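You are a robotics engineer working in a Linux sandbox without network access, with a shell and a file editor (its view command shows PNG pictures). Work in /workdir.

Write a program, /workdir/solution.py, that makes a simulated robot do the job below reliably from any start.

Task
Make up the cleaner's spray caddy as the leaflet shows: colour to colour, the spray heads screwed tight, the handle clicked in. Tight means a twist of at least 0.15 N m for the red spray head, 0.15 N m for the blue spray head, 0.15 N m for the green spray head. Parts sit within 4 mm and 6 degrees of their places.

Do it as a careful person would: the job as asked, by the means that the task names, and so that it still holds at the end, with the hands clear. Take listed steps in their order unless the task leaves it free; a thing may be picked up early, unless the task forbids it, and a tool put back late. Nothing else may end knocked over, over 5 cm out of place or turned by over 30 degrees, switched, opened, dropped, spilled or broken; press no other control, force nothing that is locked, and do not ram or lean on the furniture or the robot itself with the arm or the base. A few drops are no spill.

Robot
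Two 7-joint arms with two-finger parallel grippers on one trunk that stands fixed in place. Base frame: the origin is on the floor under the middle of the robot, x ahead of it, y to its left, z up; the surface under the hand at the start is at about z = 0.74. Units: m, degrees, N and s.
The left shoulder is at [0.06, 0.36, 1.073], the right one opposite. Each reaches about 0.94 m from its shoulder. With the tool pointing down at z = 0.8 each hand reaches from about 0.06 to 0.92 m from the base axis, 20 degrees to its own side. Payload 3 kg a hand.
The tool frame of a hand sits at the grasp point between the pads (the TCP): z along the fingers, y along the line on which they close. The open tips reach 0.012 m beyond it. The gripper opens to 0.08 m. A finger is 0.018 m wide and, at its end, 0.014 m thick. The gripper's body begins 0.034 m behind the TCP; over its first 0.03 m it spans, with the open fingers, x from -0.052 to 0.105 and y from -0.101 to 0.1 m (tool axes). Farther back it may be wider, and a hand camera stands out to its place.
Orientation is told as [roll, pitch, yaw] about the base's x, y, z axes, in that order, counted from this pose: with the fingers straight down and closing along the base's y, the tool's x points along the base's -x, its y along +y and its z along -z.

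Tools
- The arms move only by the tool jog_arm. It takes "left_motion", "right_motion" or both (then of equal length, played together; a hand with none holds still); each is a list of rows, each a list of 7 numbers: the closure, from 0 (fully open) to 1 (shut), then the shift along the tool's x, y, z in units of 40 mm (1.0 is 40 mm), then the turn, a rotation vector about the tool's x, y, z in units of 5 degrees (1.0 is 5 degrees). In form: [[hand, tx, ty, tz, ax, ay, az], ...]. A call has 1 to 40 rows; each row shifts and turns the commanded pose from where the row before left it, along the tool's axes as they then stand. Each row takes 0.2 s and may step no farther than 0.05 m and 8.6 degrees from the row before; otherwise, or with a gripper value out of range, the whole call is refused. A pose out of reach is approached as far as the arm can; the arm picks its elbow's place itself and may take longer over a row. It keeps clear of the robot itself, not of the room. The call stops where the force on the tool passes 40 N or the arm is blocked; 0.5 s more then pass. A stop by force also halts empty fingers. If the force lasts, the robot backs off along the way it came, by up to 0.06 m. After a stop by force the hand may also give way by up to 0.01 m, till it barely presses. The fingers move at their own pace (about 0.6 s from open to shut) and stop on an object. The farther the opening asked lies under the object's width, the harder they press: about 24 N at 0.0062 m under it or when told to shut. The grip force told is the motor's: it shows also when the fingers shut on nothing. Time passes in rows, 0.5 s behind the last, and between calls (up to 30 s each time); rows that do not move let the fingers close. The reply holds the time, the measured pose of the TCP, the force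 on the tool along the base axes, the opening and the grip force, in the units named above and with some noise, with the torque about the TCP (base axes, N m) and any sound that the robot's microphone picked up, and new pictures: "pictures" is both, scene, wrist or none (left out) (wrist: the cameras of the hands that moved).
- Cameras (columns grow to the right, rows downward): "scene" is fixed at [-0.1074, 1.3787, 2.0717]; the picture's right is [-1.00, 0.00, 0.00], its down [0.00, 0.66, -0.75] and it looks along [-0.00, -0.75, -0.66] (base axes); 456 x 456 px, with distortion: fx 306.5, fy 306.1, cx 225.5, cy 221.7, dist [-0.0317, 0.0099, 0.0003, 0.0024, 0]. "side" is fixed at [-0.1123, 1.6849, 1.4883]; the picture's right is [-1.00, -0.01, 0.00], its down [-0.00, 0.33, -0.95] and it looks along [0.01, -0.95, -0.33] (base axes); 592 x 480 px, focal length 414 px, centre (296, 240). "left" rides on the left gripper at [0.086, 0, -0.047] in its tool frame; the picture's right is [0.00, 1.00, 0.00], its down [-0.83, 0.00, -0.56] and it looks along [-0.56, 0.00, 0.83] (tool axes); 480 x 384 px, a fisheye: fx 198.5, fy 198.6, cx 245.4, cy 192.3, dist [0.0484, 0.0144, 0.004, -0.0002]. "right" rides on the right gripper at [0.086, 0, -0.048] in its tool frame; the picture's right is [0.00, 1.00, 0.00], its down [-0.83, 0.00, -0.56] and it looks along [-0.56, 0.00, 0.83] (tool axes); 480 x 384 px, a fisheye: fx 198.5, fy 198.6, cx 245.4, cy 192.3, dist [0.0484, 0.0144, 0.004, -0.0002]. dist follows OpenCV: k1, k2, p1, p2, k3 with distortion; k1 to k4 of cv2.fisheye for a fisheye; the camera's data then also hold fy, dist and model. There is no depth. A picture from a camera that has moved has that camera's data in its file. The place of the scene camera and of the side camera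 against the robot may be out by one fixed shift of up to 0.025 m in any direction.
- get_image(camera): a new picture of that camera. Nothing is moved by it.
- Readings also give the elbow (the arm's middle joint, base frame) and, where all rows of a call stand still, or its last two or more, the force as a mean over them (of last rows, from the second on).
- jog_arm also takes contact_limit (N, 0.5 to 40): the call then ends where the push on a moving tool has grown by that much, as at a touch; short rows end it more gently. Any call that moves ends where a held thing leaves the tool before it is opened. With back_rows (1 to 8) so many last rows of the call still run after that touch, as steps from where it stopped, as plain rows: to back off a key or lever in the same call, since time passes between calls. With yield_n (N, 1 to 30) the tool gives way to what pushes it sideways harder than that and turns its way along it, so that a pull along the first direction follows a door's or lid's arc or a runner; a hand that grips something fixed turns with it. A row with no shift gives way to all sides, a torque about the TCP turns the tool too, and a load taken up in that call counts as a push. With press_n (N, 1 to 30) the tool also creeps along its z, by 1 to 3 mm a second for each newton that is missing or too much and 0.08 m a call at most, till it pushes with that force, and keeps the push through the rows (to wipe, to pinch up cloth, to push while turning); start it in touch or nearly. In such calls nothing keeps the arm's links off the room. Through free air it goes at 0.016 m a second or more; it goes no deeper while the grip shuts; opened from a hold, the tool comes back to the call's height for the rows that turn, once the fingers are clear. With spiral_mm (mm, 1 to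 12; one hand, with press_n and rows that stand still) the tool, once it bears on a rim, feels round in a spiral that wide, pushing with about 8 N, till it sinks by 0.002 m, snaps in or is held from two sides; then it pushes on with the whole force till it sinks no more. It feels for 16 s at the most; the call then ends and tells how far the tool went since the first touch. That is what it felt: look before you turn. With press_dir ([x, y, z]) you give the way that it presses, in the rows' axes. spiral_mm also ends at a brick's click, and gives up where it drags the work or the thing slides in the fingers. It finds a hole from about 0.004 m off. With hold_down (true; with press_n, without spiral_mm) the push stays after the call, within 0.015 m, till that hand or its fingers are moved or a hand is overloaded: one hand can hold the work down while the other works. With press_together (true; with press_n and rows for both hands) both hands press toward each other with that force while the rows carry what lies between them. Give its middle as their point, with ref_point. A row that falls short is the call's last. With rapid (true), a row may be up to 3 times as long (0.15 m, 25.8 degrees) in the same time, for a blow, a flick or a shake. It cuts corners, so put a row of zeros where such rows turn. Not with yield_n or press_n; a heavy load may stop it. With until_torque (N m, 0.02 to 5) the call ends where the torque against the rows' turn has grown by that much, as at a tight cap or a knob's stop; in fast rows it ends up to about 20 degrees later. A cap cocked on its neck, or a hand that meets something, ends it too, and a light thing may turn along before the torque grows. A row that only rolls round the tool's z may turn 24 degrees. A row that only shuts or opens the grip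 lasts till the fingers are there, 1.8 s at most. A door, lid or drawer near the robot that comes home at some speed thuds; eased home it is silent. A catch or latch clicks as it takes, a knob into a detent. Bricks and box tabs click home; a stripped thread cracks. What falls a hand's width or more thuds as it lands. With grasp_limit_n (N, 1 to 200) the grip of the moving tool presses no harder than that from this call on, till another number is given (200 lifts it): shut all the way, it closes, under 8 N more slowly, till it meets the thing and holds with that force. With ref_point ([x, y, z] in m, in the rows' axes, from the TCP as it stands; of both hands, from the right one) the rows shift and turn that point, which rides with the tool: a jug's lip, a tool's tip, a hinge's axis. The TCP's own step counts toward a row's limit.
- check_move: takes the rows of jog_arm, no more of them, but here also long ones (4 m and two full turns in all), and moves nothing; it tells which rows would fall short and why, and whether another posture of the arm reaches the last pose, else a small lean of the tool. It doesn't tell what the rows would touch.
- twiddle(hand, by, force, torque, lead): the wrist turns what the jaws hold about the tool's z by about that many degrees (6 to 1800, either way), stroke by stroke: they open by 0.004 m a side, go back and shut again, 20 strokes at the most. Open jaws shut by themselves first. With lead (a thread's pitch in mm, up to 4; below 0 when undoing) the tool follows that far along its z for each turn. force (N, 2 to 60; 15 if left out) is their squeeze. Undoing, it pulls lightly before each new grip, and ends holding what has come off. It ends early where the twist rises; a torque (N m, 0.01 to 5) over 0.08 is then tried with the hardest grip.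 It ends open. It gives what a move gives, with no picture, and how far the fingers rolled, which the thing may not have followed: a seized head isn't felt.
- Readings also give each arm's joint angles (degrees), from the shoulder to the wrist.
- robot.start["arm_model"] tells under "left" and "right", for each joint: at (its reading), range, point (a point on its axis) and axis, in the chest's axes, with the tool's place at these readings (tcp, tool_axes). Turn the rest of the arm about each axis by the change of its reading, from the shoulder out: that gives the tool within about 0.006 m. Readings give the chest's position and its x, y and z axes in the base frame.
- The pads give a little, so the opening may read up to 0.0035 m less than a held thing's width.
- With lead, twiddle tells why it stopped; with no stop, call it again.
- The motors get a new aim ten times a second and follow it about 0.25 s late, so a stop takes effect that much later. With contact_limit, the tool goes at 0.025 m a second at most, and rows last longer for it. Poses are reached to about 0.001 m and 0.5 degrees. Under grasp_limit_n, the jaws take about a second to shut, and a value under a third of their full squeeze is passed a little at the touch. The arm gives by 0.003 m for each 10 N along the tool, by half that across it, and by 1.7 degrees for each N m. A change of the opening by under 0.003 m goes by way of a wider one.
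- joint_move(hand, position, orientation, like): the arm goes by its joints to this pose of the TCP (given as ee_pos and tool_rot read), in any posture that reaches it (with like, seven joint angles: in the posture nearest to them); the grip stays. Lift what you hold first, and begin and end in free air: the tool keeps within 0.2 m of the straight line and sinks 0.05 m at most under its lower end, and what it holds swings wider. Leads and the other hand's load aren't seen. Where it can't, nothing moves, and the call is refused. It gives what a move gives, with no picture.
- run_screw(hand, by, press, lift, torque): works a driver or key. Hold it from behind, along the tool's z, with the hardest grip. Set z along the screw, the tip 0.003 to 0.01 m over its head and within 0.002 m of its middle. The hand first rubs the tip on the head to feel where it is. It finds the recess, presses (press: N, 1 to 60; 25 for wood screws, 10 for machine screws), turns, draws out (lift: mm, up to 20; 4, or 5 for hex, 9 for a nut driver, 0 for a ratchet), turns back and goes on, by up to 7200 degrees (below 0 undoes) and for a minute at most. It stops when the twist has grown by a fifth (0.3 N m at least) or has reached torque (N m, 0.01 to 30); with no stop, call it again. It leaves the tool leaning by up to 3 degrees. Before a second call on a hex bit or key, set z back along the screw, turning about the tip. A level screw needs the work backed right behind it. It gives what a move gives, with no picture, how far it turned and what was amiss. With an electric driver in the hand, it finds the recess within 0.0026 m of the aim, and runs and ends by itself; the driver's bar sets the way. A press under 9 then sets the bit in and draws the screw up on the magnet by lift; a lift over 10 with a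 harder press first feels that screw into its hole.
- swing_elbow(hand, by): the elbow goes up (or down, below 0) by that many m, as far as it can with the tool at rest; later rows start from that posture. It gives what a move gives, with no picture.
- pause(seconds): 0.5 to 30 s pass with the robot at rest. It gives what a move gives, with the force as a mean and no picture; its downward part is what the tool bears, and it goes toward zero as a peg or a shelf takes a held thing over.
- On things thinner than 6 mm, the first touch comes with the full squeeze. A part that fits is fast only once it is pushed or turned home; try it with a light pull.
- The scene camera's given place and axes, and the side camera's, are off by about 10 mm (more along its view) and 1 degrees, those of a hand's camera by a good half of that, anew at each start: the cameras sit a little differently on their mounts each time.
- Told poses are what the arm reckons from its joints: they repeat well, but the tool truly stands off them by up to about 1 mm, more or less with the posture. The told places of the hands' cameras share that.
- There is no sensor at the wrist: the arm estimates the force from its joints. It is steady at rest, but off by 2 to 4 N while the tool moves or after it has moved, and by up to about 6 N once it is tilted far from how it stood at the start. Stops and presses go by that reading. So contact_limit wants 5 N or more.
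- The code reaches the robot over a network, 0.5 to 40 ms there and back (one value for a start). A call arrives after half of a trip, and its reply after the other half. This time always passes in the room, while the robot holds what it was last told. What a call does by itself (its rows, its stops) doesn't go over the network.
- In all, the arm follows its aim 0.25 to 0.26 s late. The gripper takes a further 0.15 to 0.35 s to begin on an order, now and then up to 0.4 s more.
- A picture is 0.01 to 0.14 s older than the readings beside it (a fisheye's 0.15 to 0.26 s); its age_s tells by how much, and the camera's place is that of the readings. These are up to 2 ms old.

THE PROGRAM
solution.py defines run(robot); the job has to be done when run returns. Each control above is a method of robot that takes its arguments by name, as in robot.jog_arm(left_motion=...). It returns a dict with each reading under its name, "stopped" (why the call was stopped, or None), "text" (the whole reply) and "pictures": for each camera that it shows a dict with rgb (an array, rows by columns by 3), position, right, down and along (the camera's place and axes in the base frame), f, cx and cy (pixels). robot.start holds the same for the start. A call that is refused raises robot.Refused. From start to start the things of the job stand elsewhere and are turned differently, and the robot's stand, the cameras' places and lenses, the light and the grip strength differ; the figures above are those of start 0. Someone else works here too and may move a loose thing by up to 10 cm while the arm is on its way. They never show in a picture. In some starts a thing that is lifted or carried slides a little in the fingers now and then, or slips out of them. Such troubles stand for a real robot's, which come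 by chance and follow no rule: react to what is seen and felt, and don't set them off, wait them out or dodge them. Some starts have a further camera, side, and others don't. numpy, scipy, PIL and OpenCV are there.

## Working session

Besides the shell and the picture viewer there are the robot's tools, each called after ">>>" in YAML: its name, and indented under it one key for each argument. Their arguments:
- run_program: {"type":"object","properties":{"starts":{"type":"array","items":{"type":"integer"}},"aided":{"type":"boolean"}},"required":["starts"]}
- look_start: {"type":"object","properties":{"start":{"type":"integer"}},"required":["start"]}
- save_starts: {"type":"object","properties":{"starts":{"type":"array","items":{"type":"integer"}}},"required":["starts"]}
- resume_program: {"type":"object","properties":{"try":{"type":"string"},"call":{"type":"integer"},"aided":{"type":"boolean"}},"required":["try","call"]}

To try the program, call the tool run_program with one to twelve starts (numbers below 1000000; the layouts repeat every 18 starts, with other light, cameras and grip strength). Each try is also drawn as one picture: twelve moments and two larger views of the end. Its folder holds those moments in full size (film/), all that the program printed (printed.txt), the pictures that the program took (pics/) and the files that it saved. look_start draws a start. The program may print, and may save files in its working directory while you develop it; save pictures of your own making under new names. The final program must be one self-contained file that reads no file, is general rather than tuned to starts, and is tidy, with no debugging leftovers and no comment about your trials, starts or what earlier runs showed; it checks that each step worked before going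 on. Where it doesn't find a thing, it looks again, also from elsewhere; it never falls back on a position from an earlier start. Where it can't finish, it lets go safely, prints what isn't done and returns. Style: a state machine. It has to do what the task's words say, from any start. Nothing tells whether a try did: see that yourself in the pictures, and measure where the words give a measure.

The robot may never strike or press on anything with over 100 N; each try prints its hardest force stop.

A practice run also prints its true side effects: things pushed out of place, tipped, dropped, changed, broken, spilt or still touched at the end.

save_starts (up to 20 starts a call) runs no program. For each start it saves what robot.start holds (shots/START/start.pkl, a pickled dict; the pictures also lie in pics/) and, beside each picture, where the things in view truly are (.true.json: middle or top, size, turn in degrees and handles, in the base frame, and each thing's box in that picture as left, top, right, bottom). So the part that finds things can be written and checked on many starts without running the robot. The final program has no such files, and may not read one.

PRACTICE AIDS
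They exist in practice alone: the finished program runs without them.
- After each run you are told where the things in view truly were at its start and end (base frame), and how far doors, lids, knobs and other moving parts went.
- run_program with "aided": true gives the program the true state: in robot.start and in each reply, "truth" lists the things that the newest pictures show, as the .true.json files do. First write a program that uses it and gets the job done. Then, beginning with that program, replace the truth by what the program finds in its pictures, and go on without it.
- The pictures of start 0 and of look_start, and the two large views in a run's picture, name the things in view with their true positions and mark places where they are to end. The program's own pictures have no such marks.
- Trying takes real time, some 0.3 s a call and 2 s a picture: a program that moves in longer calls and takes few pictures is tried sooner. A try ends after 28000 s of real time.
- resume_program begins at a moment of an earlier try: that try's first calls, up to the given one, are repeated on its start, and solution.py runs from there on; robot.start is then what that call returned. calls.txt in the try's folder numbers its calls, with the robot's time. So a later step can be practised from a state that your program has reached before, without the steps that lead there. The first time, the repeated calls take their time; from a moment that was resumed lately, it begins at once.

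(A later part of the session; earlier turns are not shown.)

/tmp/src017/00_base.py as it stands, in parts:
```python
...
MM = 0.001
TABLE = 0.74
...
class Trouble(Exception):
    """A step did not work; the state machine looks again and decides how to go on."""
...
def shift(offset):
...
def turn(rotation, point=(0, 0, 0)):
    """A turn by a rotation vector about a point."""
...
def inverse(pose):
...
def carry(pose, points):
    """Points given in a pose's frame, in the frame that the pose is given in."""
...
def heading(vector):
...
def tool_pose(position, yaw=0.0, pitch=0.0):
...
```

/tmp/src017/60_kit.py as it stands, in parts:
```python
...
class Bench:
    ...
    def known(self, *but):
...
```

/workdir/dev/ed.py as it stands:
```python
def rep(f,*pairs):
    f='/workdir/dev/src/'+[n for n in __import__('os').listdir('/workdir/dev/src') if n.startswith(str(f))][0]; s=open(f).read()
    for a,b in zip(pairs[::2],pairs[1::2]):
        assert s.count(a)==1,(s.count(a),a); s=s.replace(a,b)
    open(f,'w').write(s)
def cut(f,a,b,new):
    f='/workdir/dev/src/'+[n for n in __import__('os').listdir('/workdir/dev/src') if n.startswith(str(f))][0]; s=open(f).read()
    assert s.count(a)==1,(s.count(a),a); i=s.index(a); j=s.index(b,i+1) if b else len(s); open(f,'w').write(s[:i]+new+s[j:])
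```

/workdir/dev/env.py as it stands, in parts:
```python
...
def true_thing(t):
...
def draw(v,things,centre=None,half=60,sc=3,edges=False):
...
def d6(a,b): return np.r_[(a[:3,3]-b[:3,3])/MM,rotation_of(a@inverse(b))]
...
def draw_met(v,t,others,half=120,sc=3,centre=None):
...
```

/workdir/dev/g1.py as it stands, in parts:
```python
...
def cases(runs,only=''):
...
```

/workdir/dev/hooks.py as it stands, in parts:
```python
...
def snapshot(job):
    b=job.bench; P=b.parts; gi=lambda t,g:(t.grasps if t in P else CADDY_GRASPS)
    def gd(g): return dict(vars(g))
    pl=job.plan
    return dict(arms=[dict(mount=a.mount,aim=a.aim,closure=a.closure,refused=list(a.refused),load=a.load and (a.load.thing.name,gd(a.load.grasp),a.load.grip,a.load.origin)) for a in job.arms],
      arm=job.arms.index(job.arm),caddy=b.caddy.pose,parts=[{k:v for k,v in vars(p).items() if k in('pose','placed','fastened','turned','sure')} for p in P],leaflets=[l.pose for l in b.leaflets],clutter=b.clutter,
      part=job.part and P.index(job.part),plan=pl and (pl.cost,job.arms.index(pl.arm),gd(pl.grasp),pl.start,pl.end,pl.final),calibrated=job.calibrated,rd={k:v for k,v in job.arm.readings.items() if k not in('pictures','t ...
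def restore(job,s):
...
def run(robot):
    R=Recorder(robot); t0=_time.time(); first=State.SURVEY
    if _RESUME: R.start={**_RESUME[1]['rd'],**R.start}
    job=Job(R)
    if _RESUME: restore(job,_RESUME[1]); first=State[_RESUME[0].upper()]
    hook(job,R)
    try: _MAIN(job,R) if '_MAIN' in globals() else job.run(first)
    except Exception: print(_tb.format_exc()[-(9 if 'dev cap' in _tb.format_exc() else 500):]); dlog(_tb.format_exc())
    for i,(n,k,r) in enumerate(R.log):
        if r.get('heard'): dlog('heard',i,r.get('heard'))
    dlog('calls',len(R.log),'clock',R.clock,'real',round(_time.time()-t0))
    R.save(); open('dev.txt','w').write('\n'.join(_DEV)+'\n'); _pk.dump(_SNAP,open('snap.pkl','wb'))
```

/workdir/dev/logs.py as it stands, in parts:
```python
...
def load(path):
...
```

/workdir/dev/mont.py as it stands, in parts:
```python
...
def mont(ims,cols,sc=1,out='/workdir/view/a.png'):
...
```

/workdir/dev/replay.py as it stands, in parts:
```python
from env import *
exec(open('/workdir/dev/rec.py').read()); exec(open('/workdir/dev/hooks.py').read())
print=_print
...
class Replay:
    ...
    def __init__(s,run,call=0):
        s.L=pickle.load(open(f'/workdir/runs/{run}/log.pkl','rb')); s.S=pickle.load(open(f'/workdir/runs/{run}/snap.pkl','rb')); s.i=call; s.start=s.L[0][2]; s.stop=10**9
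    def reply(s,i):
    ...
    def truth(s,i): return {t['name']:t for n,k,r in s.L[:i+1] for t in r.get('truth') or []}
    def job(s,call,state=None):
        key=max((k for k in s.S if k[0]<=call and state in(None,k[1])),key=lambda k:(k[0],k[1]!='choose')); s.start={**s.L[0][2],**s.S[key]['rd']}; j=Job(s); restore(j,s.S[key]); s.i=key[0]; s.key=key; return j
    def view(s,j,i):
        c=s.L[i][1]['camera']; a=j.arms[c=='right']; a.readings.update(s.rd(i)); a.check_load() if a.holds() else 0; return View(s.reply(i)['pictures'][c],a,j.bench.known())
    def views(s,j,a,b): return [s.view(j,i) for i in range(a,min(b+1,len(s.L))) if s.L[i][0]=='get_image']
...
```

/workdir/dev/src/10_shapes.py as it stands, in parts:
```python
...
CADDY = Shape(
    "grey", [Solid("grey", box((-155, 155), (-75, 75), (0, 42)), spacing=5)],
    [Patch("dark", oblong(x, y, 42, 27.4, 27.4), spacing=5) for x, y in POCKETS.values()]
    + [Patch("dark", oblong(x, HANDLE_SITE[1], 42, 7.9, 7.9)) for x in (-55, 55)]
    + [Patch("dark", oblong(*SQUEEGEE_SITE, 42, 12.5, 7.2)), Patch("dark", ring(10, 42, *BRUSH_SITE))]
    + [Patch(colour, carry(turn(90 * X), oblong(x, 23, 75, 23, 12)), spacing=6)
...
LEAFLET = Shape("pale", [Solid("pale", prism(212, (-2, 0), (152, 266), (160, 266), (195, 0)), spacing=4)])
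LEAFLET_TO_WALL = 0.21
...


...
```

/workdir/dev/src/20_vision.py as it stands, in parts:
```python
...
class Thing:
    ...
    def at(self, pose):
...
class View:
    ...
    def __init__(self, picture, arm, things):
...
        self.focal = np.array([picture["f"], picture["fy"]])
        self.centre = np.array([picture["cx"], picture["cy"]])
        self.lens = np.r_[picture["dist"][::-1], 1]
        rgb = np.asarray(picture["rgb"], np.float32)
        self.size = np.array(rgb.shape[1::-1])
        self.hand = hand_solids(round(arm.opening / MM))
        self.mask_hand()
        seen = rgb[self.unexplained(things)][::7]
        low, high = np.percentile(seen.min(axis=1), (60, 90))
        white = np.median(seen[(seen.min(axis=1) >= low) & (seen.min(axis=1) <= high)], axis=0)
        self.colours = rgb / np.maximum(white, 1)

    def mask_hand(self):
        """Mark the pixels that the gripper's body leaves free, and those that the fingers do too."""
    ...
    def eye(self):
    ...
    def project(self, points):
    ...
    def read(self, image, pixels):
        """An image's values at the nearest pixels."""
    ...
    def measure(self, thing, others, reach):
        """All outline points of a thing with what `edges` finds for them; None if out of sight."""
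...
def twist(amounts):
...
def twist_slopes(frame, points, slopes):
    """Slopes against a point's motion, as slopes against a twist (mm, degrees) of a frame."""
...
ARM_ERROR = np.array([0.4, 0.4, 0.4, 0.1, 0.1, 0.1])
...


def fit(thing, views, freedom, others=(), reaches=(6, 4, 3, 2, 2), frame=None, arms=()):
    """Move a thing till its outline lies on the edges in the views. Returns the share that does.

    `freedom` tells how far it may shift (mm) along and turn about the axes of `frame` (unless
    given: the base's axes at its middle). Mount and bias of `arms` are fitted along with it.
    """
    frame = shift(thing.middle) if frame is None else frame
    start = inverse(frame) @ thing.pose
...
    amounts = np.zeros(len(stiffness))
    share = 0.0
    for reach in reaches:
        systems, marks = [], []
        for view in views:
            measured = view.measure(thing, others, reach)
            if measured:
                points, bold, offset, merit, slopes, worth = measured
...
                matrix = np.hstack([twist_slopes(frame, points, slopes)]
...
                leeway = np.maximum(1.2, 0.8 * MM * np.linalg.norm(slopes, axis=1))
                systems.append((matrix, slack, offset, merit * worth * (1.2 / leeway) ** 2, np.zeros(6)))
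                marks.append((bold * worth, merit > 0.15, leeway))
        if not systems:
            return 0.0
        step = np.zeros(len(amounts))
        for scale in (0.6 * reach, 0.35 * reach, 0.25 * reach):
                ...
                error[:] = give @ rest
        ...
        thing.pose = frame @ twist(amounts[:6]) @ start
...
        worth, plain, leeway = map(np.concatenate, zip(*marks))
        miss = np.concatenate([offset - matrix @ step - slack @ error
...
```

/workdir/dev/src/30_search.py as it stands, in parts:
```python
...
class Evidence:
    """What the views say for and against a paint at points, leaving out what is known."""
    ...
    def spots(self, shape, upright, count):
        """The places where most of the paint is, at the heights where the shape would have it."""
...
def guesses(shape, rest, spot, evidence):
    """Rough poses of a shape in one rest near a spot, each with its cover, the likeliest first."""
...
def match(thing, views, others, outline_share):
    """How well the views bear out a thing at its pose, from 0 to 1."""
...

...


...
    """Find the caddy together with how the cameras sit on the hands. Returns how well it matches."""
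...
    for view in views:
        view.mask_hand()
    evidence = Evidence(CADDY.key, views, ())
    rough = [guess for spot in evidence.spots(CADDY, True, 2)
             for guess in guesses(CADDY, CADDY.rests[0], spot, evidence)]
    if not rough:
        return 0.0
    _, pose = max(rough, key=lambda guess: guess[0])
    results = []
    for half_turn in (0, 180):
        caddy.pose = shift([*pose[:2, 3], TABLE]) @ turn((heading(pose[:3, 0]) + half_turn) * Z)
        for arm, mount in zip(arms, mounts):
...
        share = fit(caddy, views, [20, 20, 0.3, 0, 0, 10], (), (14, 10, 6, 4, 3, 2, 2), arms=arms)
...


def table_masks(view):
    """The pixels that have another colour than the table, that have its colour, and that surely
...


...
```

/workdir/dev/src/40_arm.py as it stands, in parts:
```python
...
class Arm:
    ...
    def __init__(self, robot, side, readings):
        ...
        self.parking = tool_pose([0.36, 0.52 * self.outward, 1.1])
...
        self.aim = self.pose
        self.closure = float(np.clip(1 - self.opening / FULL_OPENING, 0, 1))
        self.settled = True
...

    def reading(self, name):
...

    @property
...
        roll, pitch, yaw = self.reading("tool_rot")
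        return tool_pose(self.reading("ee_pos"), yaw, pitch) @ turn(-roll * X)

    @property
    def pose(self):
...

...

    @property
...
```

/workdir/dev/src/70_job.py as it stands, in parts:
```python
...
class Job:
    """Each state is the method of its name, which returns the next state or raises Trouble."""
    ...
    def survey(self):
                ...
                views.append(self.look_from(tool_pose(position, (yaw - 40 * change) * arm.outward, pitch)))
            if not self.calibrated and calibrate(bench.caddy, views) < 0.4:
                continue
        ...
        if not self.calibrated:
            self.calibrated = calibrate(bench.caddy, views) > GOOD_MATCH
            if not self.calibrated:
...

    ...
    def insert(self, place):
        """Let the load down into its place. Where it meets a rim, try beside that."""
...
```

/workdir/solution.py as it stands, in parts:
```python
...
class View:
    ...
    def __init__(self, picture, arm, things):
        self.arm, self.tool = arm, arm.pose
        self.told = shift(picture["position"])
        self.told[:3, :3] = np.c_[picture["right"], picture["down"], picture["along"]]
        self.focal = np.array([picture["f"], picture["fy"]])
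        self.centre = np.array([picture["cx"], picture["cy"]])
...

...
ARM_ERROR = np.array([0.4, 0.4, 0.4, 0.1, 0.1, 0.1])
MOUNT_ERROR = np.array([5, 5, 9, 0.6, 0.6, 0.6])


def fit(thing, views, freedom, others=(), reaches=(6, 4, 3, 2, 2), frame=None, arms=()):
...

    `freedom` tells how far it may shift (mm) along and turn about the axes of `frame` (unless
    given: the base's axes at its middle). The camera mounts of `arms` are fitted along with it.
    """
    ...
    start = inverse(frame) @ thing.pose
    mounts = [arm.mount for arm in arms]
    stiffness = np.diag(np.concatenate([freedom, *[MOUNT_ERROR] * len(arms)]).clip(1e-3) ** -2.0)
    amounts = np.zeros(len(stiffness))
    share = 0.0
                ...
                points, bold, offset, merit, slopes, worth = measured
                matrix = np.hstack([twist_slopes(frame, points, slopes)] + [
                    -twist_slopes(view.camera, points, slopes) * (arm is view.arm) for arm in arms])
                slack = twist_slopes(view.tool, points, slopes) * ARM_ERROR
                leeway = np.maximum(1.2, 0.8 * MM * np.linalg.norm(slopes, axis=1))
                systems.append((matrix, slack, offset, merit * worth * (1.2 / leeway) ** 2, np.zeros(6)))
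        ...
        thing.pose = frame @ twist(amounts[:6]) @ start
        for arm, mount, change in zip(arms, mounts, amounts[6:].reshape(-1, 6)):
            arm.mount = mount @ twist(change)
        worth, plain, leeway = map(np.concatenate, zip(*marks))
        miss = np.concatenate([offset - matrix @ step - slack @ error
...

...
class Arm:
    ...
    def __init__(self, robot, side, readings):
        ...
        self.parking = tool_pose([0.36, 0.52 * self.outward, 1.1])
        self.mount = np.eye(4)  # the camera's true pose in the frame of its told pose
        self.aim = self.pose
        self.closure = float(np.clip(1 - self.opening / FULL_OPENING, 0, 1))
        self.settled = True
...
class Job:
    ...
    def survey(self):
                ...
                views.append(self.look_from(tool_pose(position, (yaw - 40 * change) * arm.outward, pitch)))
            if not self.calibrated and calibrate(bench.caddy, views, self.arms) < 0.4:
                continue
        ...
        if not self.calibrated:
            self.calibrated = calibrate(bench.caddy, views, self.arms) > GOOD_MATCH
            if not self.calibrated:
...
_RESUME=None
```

```bash
cd /workdir/dev; export OMP_NUM_THREADS=1 OPENBLAS_NUM_THREADS=1
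cat > /tmp/e1.py <<'E'
import sys; sys.path.insert(0,'/workdir/dev')
from ed import *
rep(20,'''        self.arm, self.tool = arm, arm.pose
        self.told = shift(picture["position"])
        self.told[:3, :3] = np.c_[picture["right"], picture["down"], picture["along"]]
''','''        self.arm, self.reckoned = arm, arm.reckoned
''','''    @property
    def camera(self):
        return self.told @ self.arm.mount
''','''    @property
    def tool(self):
        return self.arm.bias @ self.reckoned

    @property
    def camera(self):
        return self.tool @ self.arm.mount
''','''MOUNT_ERROR = np.array([5, 5, 9, 0.6, 0.6, 0.6])
''','''MOUNT_ERROR, BIAS_ERROR = [0.1, 0.1, 0.1, 0.6, 0.6, 0.6], [1, 1, 1]
''','''at its middle). The camera mounts of `arms` are fitted along with it.''','''at its middle). Mount and bias of `arms` are fitted along with it.''',
'''    mounts = [arm.mount for arm in arms]
    stiffness = np.diag(np.concatenate([freedom, *[MOUNT_ERROR] * len(arms)]).clip(1e-3) ** -2.0)
''','''    settings = [(arm.mount, arm.bias) for arm in arms]
    stiffness = np.diag(np.r_[freedom, (MOUNT_ERROR + BIAS_ERROR) * len(arms)].clip(1e-3) ** -2.0)
''','''                matrix = np.hstack([twist_slopes(frame, points, slopes)] + [
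                    -twist_slopes(view.camera, points, slopes) * (arm is view.arm) for arm in arms])
                slack = twist_slopes(view.tool, points, slopes) * ARM_ERROR
''','''                hand = twist_slopes(view.tool, points, slopes)
                matrix = np.hstack([twist_slopes(frame, points, slopes)]
                                   + [-np.c_[hand, slopes * MM] * (arm is view.arm) for arm in arms])
                slack = hand * ARM_ERROR
''','''        for arm, mount, change in zip(arms, mounts, amounts[6:].reshape(-1, 6)):
            arm.mount = mount @ twist(change)
''','''        for arm, (mount, bias), change in zip(arms, settings, amounts[6:].reshape(-1, 9)):
            arm.adjust(twist(change[:6]) @ mount, shift(change[6:] * MM) @ bias)
''')
rep(40,'''        self.mount = np.eye(4)  # the camera's true pose in the frame of its told pose
        self.aim = self.pose
''','''        picture = readings["pictures"][side]
        camera = shift(picture["position"])
        camera[:3, :3] = np.c_[picture["right"], picture["down"], picture["along"]]
        self.mount = self.told_mount = inverse(self.reckoned) @ camera
        self.bias = np.eye(4)  # the shift from where the arm reckons its tool to where it is
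        self.aim = self.pose
''','''    def pose(self):
        roll, pitch, yaw = self.reading("tool_rot")
        return tool_pose(self.reading("ee_pos"), yaw, pitch) @ turn(-roll * X)
''','''    def reckoned(self):
        roll, pitch, yaw = self.reading("tool_rot")
        return tool_pose(self.reading("ee_pos"), yaw, pitch) @ turn(-roll * X)

    @property
    def pose(self):
        return self.bias @ self.reckoned

    def adjust(self, mount, bias):
        self.aim = bias @ inverse(self.bias) @ self.aim
        self.mount, self.bias = mount, bias
''')
cut(30,'def calibrate(','def table_masks','''def mount_by_pads(arm, views):
    """The camera's pose on the hand, moved so that the open finger pads lie where it shows them."""
    view = views[0]
    light = np.percentile([view.colours.mean(axis=-1) for view in views], 70, axis=0)
    arm.adjust(arm.told_mount, np.eye(4))
    blobs, count = ndimage.label(light < 0.48)
    sizes = np.bincount(blobs.ravel())
    padlike = [blob for blob in range(1, count + 1) if 500 < sizes[blob] < 2500]
    middles = np.reshape(ndimage.center_of_mass(blobs > 0, blobs, padlike), (-1, 2))[:, ::-1]
    if len(middles) < 2:
        raise Trouble(f"the {arm.side} camera does not show its finger pads")
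    for _ in range(4):
        pixels = view.project(carry(view.tool, PADS))
        seen = middles[cKDTree(middles).query(pixels)[1]]
        slopes = [(view.project(carry(view.tool, PADS - MM * axis)) - pixels).ravel() / MM for axis in (X, Y, Z)]
        arm.mount = shift(np.linalg.lstsq(np.transpose(slopes), (seen - pixels).ravel(), rcond=None)[0]) @ arm.mount
    return arm.mount


def calibrate(caddy, views):
    """Find the caddy together with how the cameras sit on the hands. Returns how well it matches."""
    arms = list(dict.fromkeys(view.arm for view in views))
    mounts = [mount_by_pads(arm, [view for view in views if view.arm is arm]) for arm in arms]
    for view in views:
        view.mask_hand()
    evidence = Evidence(CADDY.key, views, ())
    rough = [guess for spot in evidence.spots(CADDY, True, 2)
             for guess in guesses(CADDY, CADDY.rests[0], spot, evidence)]
    if not rough:
        return 0.0
    _, pose = max(rough, key=lambda guess: guess[0])
    results = []
    for half_turn in (0, 180):
        caddy.pose = shift([*pose[:2, 3], TABLE]) @ turn((heading(pose[:3, 0]) + half_turn) * Z)
        for arm, mount in zip(arms, mounts):
            arm.adjust(mount, np.eye(4))
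        share = fit(caddy, views, [20, 20, 0.3, 0, 0, 10], (), (14, 10, 6, 4, 3, 2, 2), arms=arms)
        results.append((share, caddy.pose, [(arm.mount, arm.bias) for arm in arms]))
    share, caddy.pose, settings = max(results, key=lambda result: result[0])
    for arm, setting in zip(arms, settings):
        arm.adjust(*setting)
    return match(caddy, views, (), share)


''')
rep(10,'''LEAFLET_TO_WALL = 0.21
''','''LEAFLET_TO_WALL = 0.21
PADS = np.array([(0, 45, 2), (0, -45, 2)]) * MM  # the middles of the open finger pads
''')
rep(70,'calibrate(bench.caddy, views, self.arms) < 0.4','calibrate(bench.caddy, views) < 0.4','calibrate(bench.caddy, views, self.arms) > GOOD','calibrate(bench.caddy, views) > GOOD')
E
python3 /tmp/e1.py
cat > k5.py <<'E'
from replay import *
import os
out=[]
for run in sorted(r for r in os.listdir('/workdir/runs') if r[:3] in('016','017'))[int(sys.argv[1])::2]:
    R=Replay(run); c=min(k[0] for k in R.S if k[1]=='choose'); j=Job(R); V=R.views(j,1,c); T=R.truth(c); cad=true_thing(T['spray caddy'])
    calibrate(j.bench.caddy,V); a1=[(a.mount,a.bias) for a in j.arms]; s1=fit(j.bench.caddy,V,[.01]*6,(),(2,)); e=d6(j.bench.caddy.pose,cad.pose)
    MOUNT_ERROR[:3]=[3,3,3]; fit(j.bench.caddy,V,[5,5,.1,0,0,3],(),(3,2,2),arms=j.arms); MOUNT_ERROR[:3]=[.1]*3
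    print(run.ljust(12),f'{s1:.2f}',e[[0,1,2,5]],*[f"| {b[:3,3]/MM} free {(a.mount@inverse(m))[:3,3]/MM}" for a,(m,b) in zip(j.arms,a1)],flush=True)
    pickle.dump(a1,open(f'/workdir/runs/{run}/setting.pkl','wb'))
    out+=[(a.mount@inverse(m))[:3,3]/MM for a,(m,b) in zip(j.arms,a1)]
print(np.mean(out,0),np.std(out,0))
E
cat par.sh; sh par.sh k5.py 0 1
```

```text
export OMP_NUM_THREADS=1 OPENBLAS_NUM_THREADS=1
python3 $1 "$2" > /tmp/a.txt 2>&1 &
python3 $1 "$3" > /tmp/b.txt 2>&1; wait; cat /tmp/a.txt /tmp/b.txt
016_start0   0.92 [ 0.19  0.63 -0.01  0.04] | [0.18 0.31 0.21] free [-0.01  0.31  0.17] | [-0.19 -0.31 -0.07] free [0.28 0.44 0.2 ]
016_start12  0.91 [-0.67 -0.36 -0.11  0.11] | [-0.55 -0.07  0.58] free [0.3  0.57 0.13] | [0.56 0.07 0.62] free [ 0.14  1.03 -0.3 ]
016_start2   0.92 [ 0.14  0.09 -0.02  0.14] | [0.14 0.11 0.26] free [-0.57  0.23  0.08] | [-0.14 -0.12 -0.09] free [-0.17  0.1   0.11]
017_start1   0.94 [-0.64 -0.09 -0.07 -0.12] | [ 0.38 -0.01  1.1 ] free [ 0.08  0.34 -0.45] | [-0.36  0.01 -0.3 ] free [0.15 0.65 0.04]
017_start14  0.93 [-0.43  0.38 -0.01  0.1 ] | [-0.2  -0.21  0.03] free [-0.39  0.44 -0.11] | [0.2  0.2  0.13] free [ 0.27  0.28 -0.1 ]
017_start16  0.92 [-0.49  0.29 -0.05 -0.05] | [ 0.14 -0.04  0.36] free [-0.03  0.53 -0.16] | [-0.15  0.04  0.21] free [0.18 0.43 0.22]
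017_start3   0.91 [-0.12 -0.03 -0.06 -0.15] | [ 0.56 -0.07  0.39] free [-0.13  0.86 -0.04] | [-0.54  0.06  0.26] free [-0.45  0.8  -0.25]
017_start6   0.92 [-1.05  1.02 -0.08 -0.02] | [-0.31  0.75  0.05] free [-0.22  0.93  0.05] | [ 0.32 -0.74  0.79] free [-0.26  0.78 -0.27]
017_start8   0.93 [-0.04 -0.34 -0.02  0.33] | [0.16 0.22 0.17] free [-0.17  0.31 -0.32] | [-0.15 -0.22  0.01] free [-0.12  0.49 -0.18]
[-0.06  0.53 -0.07] [0.25 0.26 0.2 ]
016_start11  0.94 [-0.17  0.17 -0.03 -0.18] | [ 0.19 -0.11  0.2 ] free [-0.19 -0.09 -0.24] | [-0.18  0.1   0.19] free [0.04 0.21 0.3 ]
016_start15  0.92 [-0.02  0.16 -0.05  0.3 ] | [ 0.44 -0.31  0.62] free [ 0.15  0.48 -0.12] | [-0.44  0.31 -0.05] free [0.28 0.34 0.08]
016_start5   0.95 [-0.21 -0.33  0.01  0.3 ] | [-0.    0.14  0.06] free [0.02 0.42 0.01] | [ 0.01 -0.14 -0.21] free [-0.04  0.66 -0.31]
017_start10  0.92 [-0.16 -0.2  -0.02 -0.39] | [ 0.46 -0.04  0.54] free [-0.28  0.35  0.09] | [-0.46  0.04 -0.34] free [-0.25  0.1   0.08]
017_start15  0.92 [ 0.02  0.1  -0.04  0.25] | [ 0.44 -0.19  0.5 ] free [ 0.03  0.4  -0.13] | [-0.45  0.18 -0.06] free [0.43 0.31 0.22]
017_start17  0.92 [ 0.47  0.46  0.01 -0.26] | [-0.07 -0.15  0.29] free [-0.29  0.77 -0.33] | [ 0.07  0.16 -0.38] free [-0.01  0.53 -0.3 ]
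017_start4   0.93 [ 0.13  0.14 -0.07 -0.19] | [-0.01 -0.32  0.3 ] free [-0.27  0.57 -0.03] | [0.01 0.31 0.47] free [-0.28  0.71 -0.65]
017_start7   0.93 [-0.27 -0.17 -0.09 -0.35] | [-0.07 -0.24  0.46] free [-0.13  0.49  0.19] | [0.06 0.22 0.51] free [ 0.34  0.34 -0.15]
017_start9   0.92 [-0.21 -0.33 -0.03 -0.35] | [-0.06 -0.06  0.38] free [-0.21  0.59  0.17] | [ 0.07  0.06 -0.02] free [ 0.08  0.3  -0.01]
[-0.03  0.42 -0.06] [0.22 0.21 0.23]
```

```bash
cd /workdir/dev; cat > k6.py <<'E'
from replay import *
import os
out={}
for run in sorted(r for r in os.listdir('/workdir/runs') if r[:3] in('017',))[int(sys.argv[1])::3]:
    R=Replay(run); c=min(k[0] for k in R.S if k[1]=='choose'); j=Job(R); V=R.views(j,1,c); T=R.truth(c); C=[v.centre.copy() for v in V]
    for d in (-1.5,-.5,0,.5,1.5):
        for v,c0 in zip(V,C): v.centre=c0+d
        calibrate(j.bench.caddy,V); a1=[(a.mount,a.bias) for a in j.arms]
        M=[v.measure(j.bench.caddy,(),2) for v in V]; o=np.concatenate([m[2][m[3]>.5] for m in M if m]); 
        MOUNT_ERROR[:3]=[3,3,3]; fit(j.bench.caddy,V,[5,5,.1,0,0,3],(),(3,2,2),arms=j.arms); MOUNT_ERROR[:3]=[.1]*3
        out.setdefault(d,[]).extend([*(a.mount@inverse(m))[:3,3]/MM,np.median(abs(o))*10] for a,(m,b) in zip(j.arms,a1))
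for d,o in out.items(): print(d,np.mean(o,0),np.std(o,0))
E
sh par.sh k6.py 0 1
```

```text
-1.5 [0.16 0.27 0.17 1.81] [0.27 0.23 0.21 0.3 ]
-0.5 [0.08 0.44 0.01 1.78] [0.27 0.21 0.21 0.31]
0 [ 0.04  0.53 -0.07  1.82] [0.26 0.21 0.21 0.34]
0.5 [ 0.    0.61 -0.15  1.89] [0.26 0.22 0.21 0.33]
1.5 [-0.07  0.79 -0.31  2.07] [0.26 0.25 0.22 0.35]
-1.5 [-0.05  0.17  0.13  1.62] [0.16 0.21 0.26 0.05]
-0.5 [-0.12  0.35 -0.04  1.57] [0.16 0.18 0.26 0.06]
0 [-0.15  0.44 -0.12  1.59] [0.15 0.17 0.26 0.07]
0.5 [-0.19  0.53 -0.2   1.64] [0.15 0.17 0.26 0.08]
1.5 [-0.24  0.71 -0.36  1.83] [0.14 0.19 0.27 0.09]
```

```bash
cd /workdir/dev; export OMP_NUM_THREADS=1 OPENBLAS_NUM_THREADS=1; python3 - <<'E'
from ed import *
rep(20,'''np.array([picture["cx"], picture["cy"]])''','''np.array([picture["cx"], picture["cy"]]) - 0.5''')
s=open('hooks.py').read(); s=s.replace("dict(mount=a.mount,aim","dict(mount=a.mount,told_mount=a.told_mount,bias=a.bias,aim")
s=s.replace("if _RESUME: R.start={**_RESUME[1]['rd'],**R.start}","if _RESUME: R.start={**_RESUME[1]['rd'],**R.start,'pictures':{c:dict(position=0*X,right=X,down=Y,along=Z) for c in('left','right')}}")
open('hooks.py','w').write(s)
s=open('replay.py').read(); s=s.replace("s.i=call; s.start","s.run=run; s.i=call; s.start").replace("restore(j,s.S[key]); s.i","restore(j,s.S[key]); s.fix(j,key); s.i")
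s=s.replace("    def view(s","""    def fix(s,j,key):
        if 'bias' not in s.S[key]['arms'][0]:
            for a,m in zip(j.arms,pickle.load(open(f'/workdir/runs/{s.run}/setting.pkl','rb'))): a.adjust(*m)
    def view(s""",1)
open('replay.py','w').write(s)
E
sh par.sh k5.py 0 1 | grep -v start; python3 g1.py "['017_start%d'%s for s in (1,3,4,6,7,8,9,16,17)]" 2>&1 | awk 'NR%2==1'
```

```text
[-0.03  0.44  0.01] [0.26 0.26 0.2 ]
[0.01 0.33 0.02] [0.22 0.21 0.23]
1 57 d bottle 0.66 [ 0.  -0.6 -2.4] 0.4     0.87 [-0.  -0.7 -1.8] 0.4     0.87 [-0.2 -0.7 -1.4] 0.4     0
1 124 d refill 0.83 [-1.   1.3  0.2] 0.1     0.87 [-0.6  1.   0.3] 0.1     0.91 [ 0.   0.6 -0.6] 1.0     1
1 215 ray head 0.77 [-0.7 -0.4 -0.3] 0.0     0.88 [-0.7 -0.4  0.2] 0.3     0.86 [-1.1 -0.4  0.7] 0.3     0
1 422 handle   0.78 [-0.2  0.4  0.6] 0.2     0.78 [-0.5  0.3  0.5] 0.2     0.86 [-1.   0.3  0.1] 0.7     0
1 450 squeegee 0.60 [-0.   0.4  0.3] 0.2     0.60 [-0.8  0.3  0.1] 0.5     0.69 [ 0.2 -0.  -1.9] 1.2     0
1 473 brush    0.65 [-0.8 -0.3 -0.5] 0.3     0.63 [-0.5 -0.2 -0.5] 0.4     0.74 [-0.5 -0.1 -1.2] 1.3     1
3 56 d bottle 0.88 [-0.9 -0.  -1.2] 0.3     0.89 [-0.8 -0.1 -0.9] 0.6     0.89 [-0.7 -0.3 -0.8] 0.7     0
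3 123 d refill 0.39 [-1.4  0.2 -0.7] 0.2     0.67 [-0.1  0.2 -0.1] 0.6     0.69 [0.2 0.  0.2] 0.8        1
3 285 ray head 0.89 [ 0.1  0.5 -0.5] 0.2     0.89 [-0.1  0.5 -0.5] 0.2     0.88 [-0.2  0.4 -0.5] 0.4     0
3 483 handle   0.37 [ 1.5 -0.4  0. ] 0.2     0.50 [ 0.6 -0.7 -0.5] 0.4     0.56 [ 0.3 -0.8 -2. ] 0.5     0
3 564 squeegee 0.36 [ 0.9 -0.1 -0.7] 0.3     0.46 [ 0.  -0.4 -1.1] 0.5     0.51 [ 0.3 -1.  -1.6] 1.0     1
4 56 d bottle 0.75 [-0.3  0.1 -1.2] 0.1     0.89 [ 0.1  0.1 -0.8] 0.2     0.89 [ 0.5  0.2 -0.9] 0.3     0
4 125 d refill 0.66 [ 0.8 -0.4 -1.1] 0.1     0.66 [ 0.7 -0.4 -1.1] 0.2     0.65 [ 0.2 -0.5 -1. ] 1.0     0
4 197 ray head 0.79 [ 0.7  0.7 -0.9] 0.2     0.83 [ 0.6  0.7 -0.5] 0.2     0.85 [ 0.3  0.7 -0.3] 0.4     0
4 394 handle   0.44 [ 2.  -0.4 -1.2] 0.2     0.53 [ 1.  -0.3 -1.8] 0.5     0.52 [ 0.6 -0.3 -0.9] 0.8     0
4 422 squeegee 0.53 [ 1.1 -0.  -2.2] 0.6     0.54 [ 0.7 -0.1 -2.4] 0.9     0.62 [-1.2 -0.3 -0.8] 1.1     1
4 445 brush    0.82 [-0.2 -0.6 -1.3] 0.3     0.90 [-0.4 -0.5 -0.8] 0.7     0.93 [-0.3 -0.3 -0.7] 1.2     1
6 56 d bottle 0.89 [-0.1 -0.6 -0.3] 0.4     0.89 [-0.  -0.6 -0.3] 0.6     0.89 [ 0.2 -0.6 -0.5] 0.9     1
6 124 d refill 0.83 [ 0.1  0.9 -1.4] 0.1     0.87 [ 0.   0.8 -1.1] 0.3     0.86 [ 0.2  0.7 -1.3] 1.0     0
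6 231 ray head 0.87 [-1.2 -0.6  0.4] 0.1     0.88 [-1.  -0.6  0.4] 0.1     0.90 [-0.3 -0.5  0.3] 0.3     0
6 574 handle   0.50 [ 0.7 -0.2 -0.9] 0.1     0.57 [-0.  -0.2 -1.2] 0.5     0.58 [-0.4 -0.4 -1.8] 0.2     0
6 656 squeegee 0.59 [ 0.  -0.9 -1.3] 0.3     0.59 [-0.3 -0.8 -1.2] 0.3     0.62 [-1.1 -0.9  0. ] 0.4     0
6 679 brush    0.10 [ -2.5  -0.3 -12.4] 0.3  0.19 [ -2.2  -0.  -12.4] 0.2  0.91 [-0.6  0.8 -1.2] 1.7     1
7 55 d bottle 0.89 [ 0.7  0.5 -1.2] 0.2     0.89 [ 0.1  0.4 -1.1] 0.6     0.89 [-0.1  0.2 -0.9] 0.8     1
7 123 d refill 0.85 [ 0.7 -0.7 -0.8] 0.2     0.91 [ 0.3 -0.6 -0.7] 0.3     0.87 [-0.  -0.4 -0.3] 0.1     0
7 198 ray head 0.83 [ 0.4  0.1 -0.5] 0.1     0.88 [ 0.5  0.1 -0.2] 0.1     0.87 [0.7 0.1 0. ] 0.5        0
7 542 handle   0.54 [ 1.7 -0.2 -0.2] 0.1     0.61 [ 0.7 -0.1 -0.6] 0.7     0.65 [-0.1 -0.1  0.6] 0.7     0
7 599 squeegee 0.76 [-1.1  0.1 -0.6] 0.2     0.73 [-1.1  0.2 -0.5] 0.2     0.68 [ 3.7  0.2 -3.1] 4.5     0
8 57 d bottle 0.68 [-1.1 -0.2 -1.1] 0.1     0.89 [-0.3 -0.2 -0.9] 0.1     0.89 [ 0.2 -0.2 -1.3] 0.3     0
8 126 d refill 0.70 [-1.1  0.5 -1.1] 0.4     0.88 [-0.3  0.4 -0.7] 0.3     0.85 [-0.2  0.3 -0.4] 0.5     1
8 200 ray head 0.89 [-1.1  0.1 -0.2] 0.0     0.89 [-0.9  0.1  0.1] 0.2     0.89 [-0.6  0.2 -0. ] 0.7     0
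8 465 handle   0.64 [-0.8 -0.1 -0.4] 0.1     0.65 [-0.7 -0.2 -0.3] 0.1     0.74 [-1.  -0.2 -1.2] 0.9     0
8 493 squeegee 0.65 [-0.3  0.2  0.1] 0.2     0.66 [-0.7  0.2  0.1] 0.1     0.66 [-1.1  0.4  0.7] 0.5     0
8 516 brush    0.82 [-1.1 -0.9  0.4] 0.3     0.85 [-1.3 -0.5  0.4] 0.6     0.91 [-0.4 -0.3 -0.1] 1.6     1
9 55 d bottle 0.90 [-1.   0.7 -0.3] 0.1     0.90 [-0.7  0.7 -0.3] 0.2     0.91 [-0.5  0.6 -0.3] 0.7     0
9 125 d refill 0.91 [-0.4  0.6  0.2] 0.1     0.91 [-0.5  0.5  0.1] 0.1     0.92 [-0.1  0.5 -0.6] 0.5     0
9 217 ray head 0.87 [-0.7  0.   0.2] 0.4     0.88 [-0.5  0.   0.2] 0.4     0.89 [ 0.1  0.  -0. ] 0.2     0
9 439 handle   0.70 [0.9 0.2 1.1] 0.4        0.78 [0.2 0.1 0.7] 0.7        0.86 [-0.8  0.1  0.3] 0.4     0
9 471 squeegee 0.54 [-0.6  0.5 -0.4] 0.4     0.59 [-1.1  0.3 -0.5] 0.6     0.65 [ 0.7  0.1 -3.9] 1.8     1
9 495 brush    0.78 [-0.3  0.5  0.2] 0.1     0.81 [-0.5  0.4  0.1] 0.4     0.81 [ 0.   0.3 -0.6] 1.0     0
16 56 d bottle 0.89 [ 0.4 -0.2 -1.1] 0.2     0.89 [ 0.4 -0.2 -1.1] 0.1     0.89 [ 0.4 -0.2 -1.1] 0.2     0
16 123 d refill 0.69 [ 0.1 -0.4 -0.5] 0.1     0.69 [-0.2 -0.4 -0.4] 0.3     0.67 [ 0.3 -0.3 -0.6] 0.5     0
16 196 ray head 0.54 [ 0.9  0.7 -0.4] 0.1     0.56 [ 1.1  0.7 -0.3] 0.1     0.57 [ 1.7  0.6 -1.1] 0.4     0
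16 547 handle   0.72 [-0.3  0.2 -0.8] 0.1     0.71 [-0.8  0.4 -1. ] 0.3     0.79 [-1.4  0.5 -1.1] 0.3     0
16 575 squeegee 0.67 [-0.3 -0.  -0.2] 0.3     0.68 [-0.2  0.  -0.3] 0.2     0.60 [-0.9  0.6 -0.6] 0.9     0
17 57 d bottle 0.87 [-0.6  0.5 -1.8] 0.3     0.90 [-0.2  0.5 -1.5] 0.4     0.81 [-0.2  0.4 -0.8] 0.8     1
17 125 d refill 0.83 [ 0.  -0.1 -0.6] 0.1     0.81 [-0.4 -0.1 -1. ] 0.2     0.86 [-0.2 -0.  -0.8] 0.9     0
17 198 ray head 0.86 [-0.1 -0.1 -1.2] 0.1     0.88 [ 0.2 -0.1 -0.9] 0.1     0.88 [ 0.5 -0.1 -1. ] 0.3     0
17 407 handle   0.55 [ 0.4 -0.9 -0.1] 0.0     0.72 [-0.6 -0.9 -0.6] 0.5     0.73 [-1.  -0.7 -0.3] 0.6     0
17 486 squeegee 0.57 [ 0.5 -0.6 -0.8] 0.4     0.57 [ 0.3 -0.6 -1. ] 0.5     0.65 [-1.8 -0.6 -0.3] 1.0     0
17 509 brush    0.89 [-1.1 -0.4 -0.5] 0.1     0.90 [-1.3 -0.3 -0.4] 0.3     0.92 [-1.  -0.1 -0.9] 0.7     0
```

```bash
cd /workdir/dev; export OMP_NUM_THREADS=1 OPENBLAS_NUM_THREADS=1; cat > g6.py <<'E'
from replay import *
ims=[]
for run in ('017_start8','017_start1'):
    R=Replay(run)
    for c,st in sorted(R.S):
        if st=='pick' and R.S[c,st]['part']==int(sys.argv[1]):
            j=R.job(c,st); t=j.part; O=j.bench.known(t); V=R.views(j,c+1,c+12)[:2]; print(fit(t,V,[3,3,3,1,1,3],O))
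            for v in V: ims.append(draw_met(v,t,O,half=95,sc=4))
mont(ims,2)
E
python3 g6.py 10
```

```text
0.9132974040050809
0.8997691379662753
```

View /workdir/view/a.png

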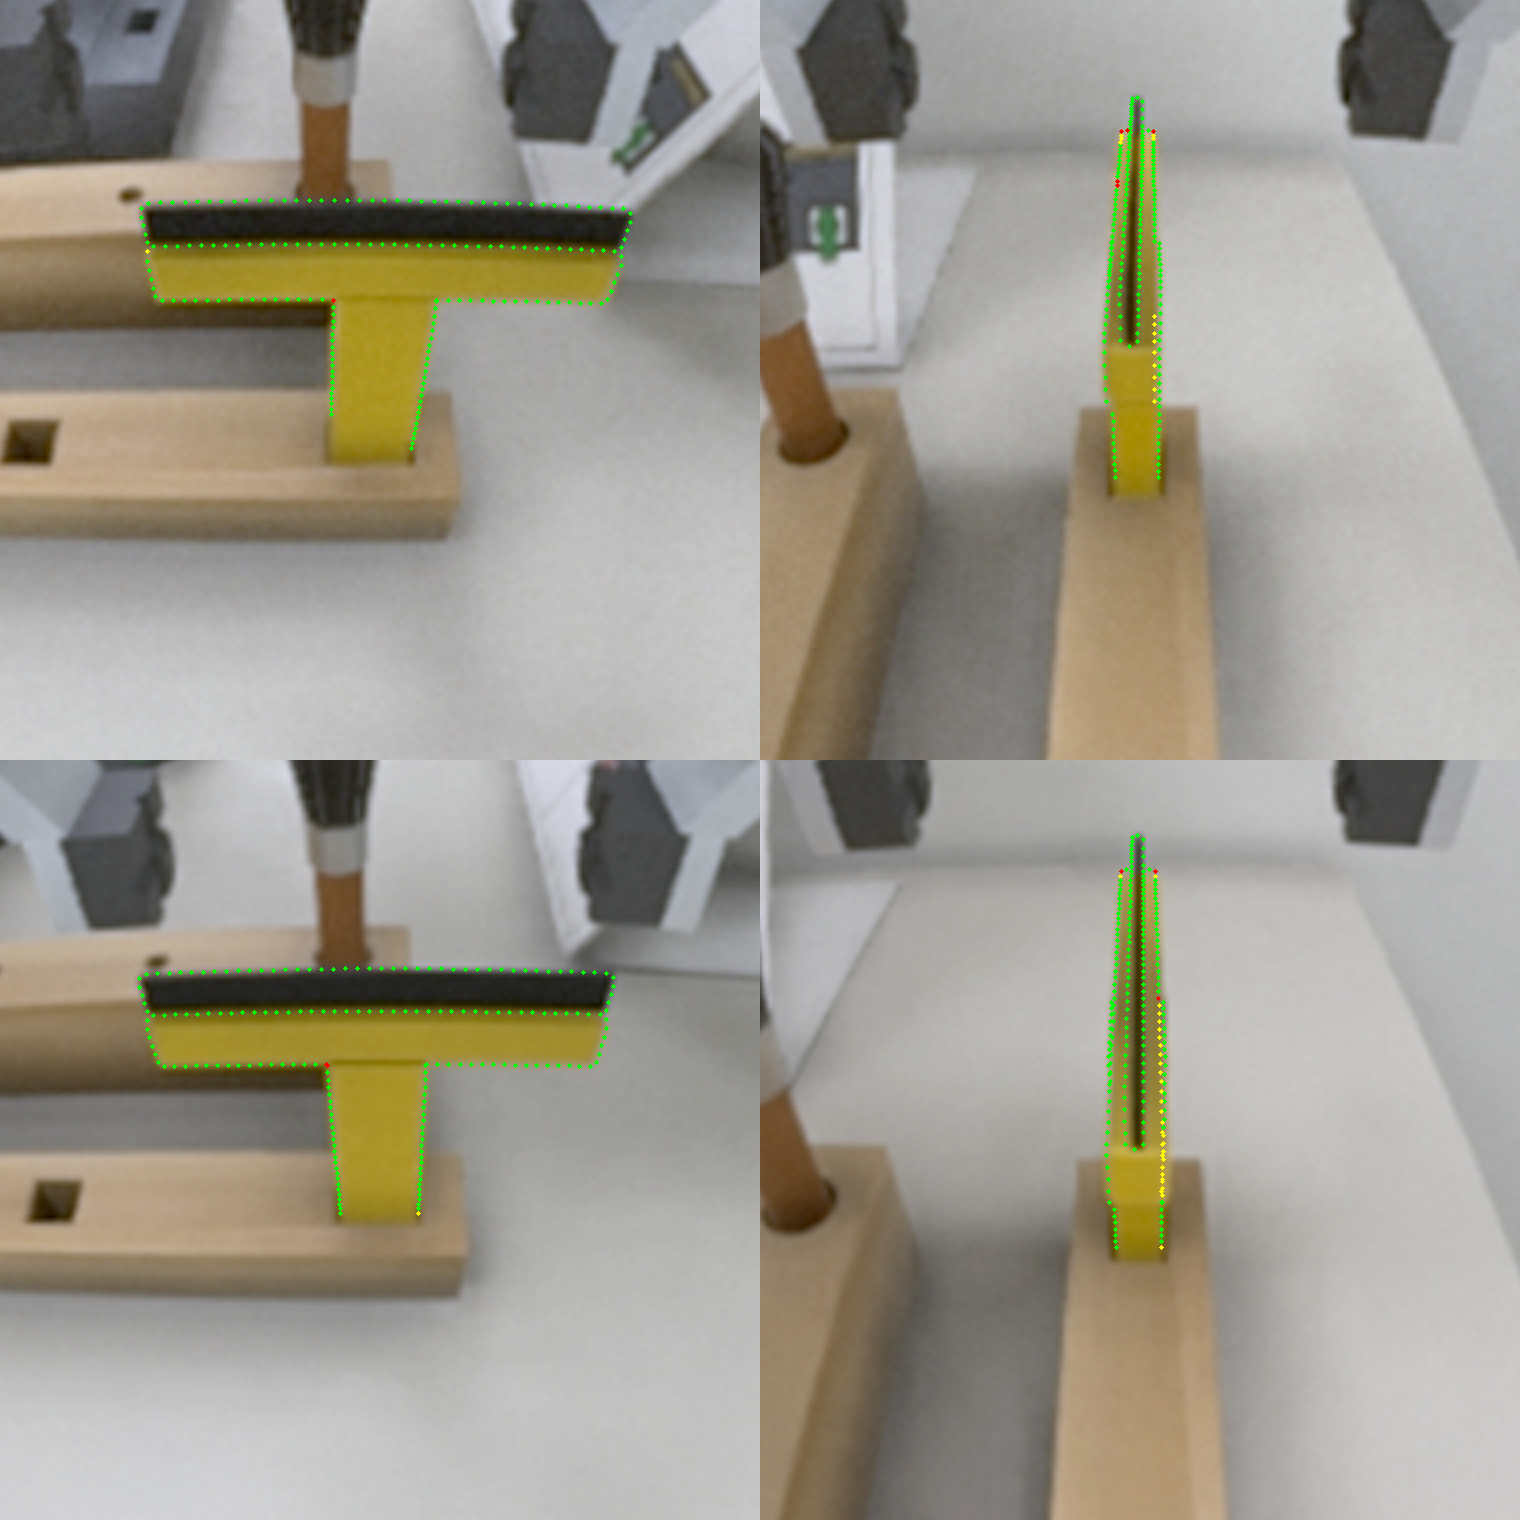

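```bash
cd /workdir/dev; export OMP_NUM_THREADS=1 OPENBLAS_NUM_THREADS=1; cat > g7.py <<'E'
from g1 import *
ims=[]; low=[]
want=eval(sys.argv[1])
for run in dict(want):
  for _,i,j,v,T in cases([run]):
    if (run,i) not in want: continue
    t=j.part; O=j.bench.known(t); u=t.at(v.tool@j.arm.load.grip); c=carry(v.tool,Z*.03)
    ims.append(draw(v,[],c,90,4)[:,210:-210]); low.append(draw_met(v,u,O,centre=c,half=90,sc=4)[:,210:-210])
mont(ims+low,len(ims))
E
python3 g7.py "[('017_start1',450),('017_start3',564),('017_start3',483),('017_start4',394),('017_start9',439)]"
```

```text
(no output)
```

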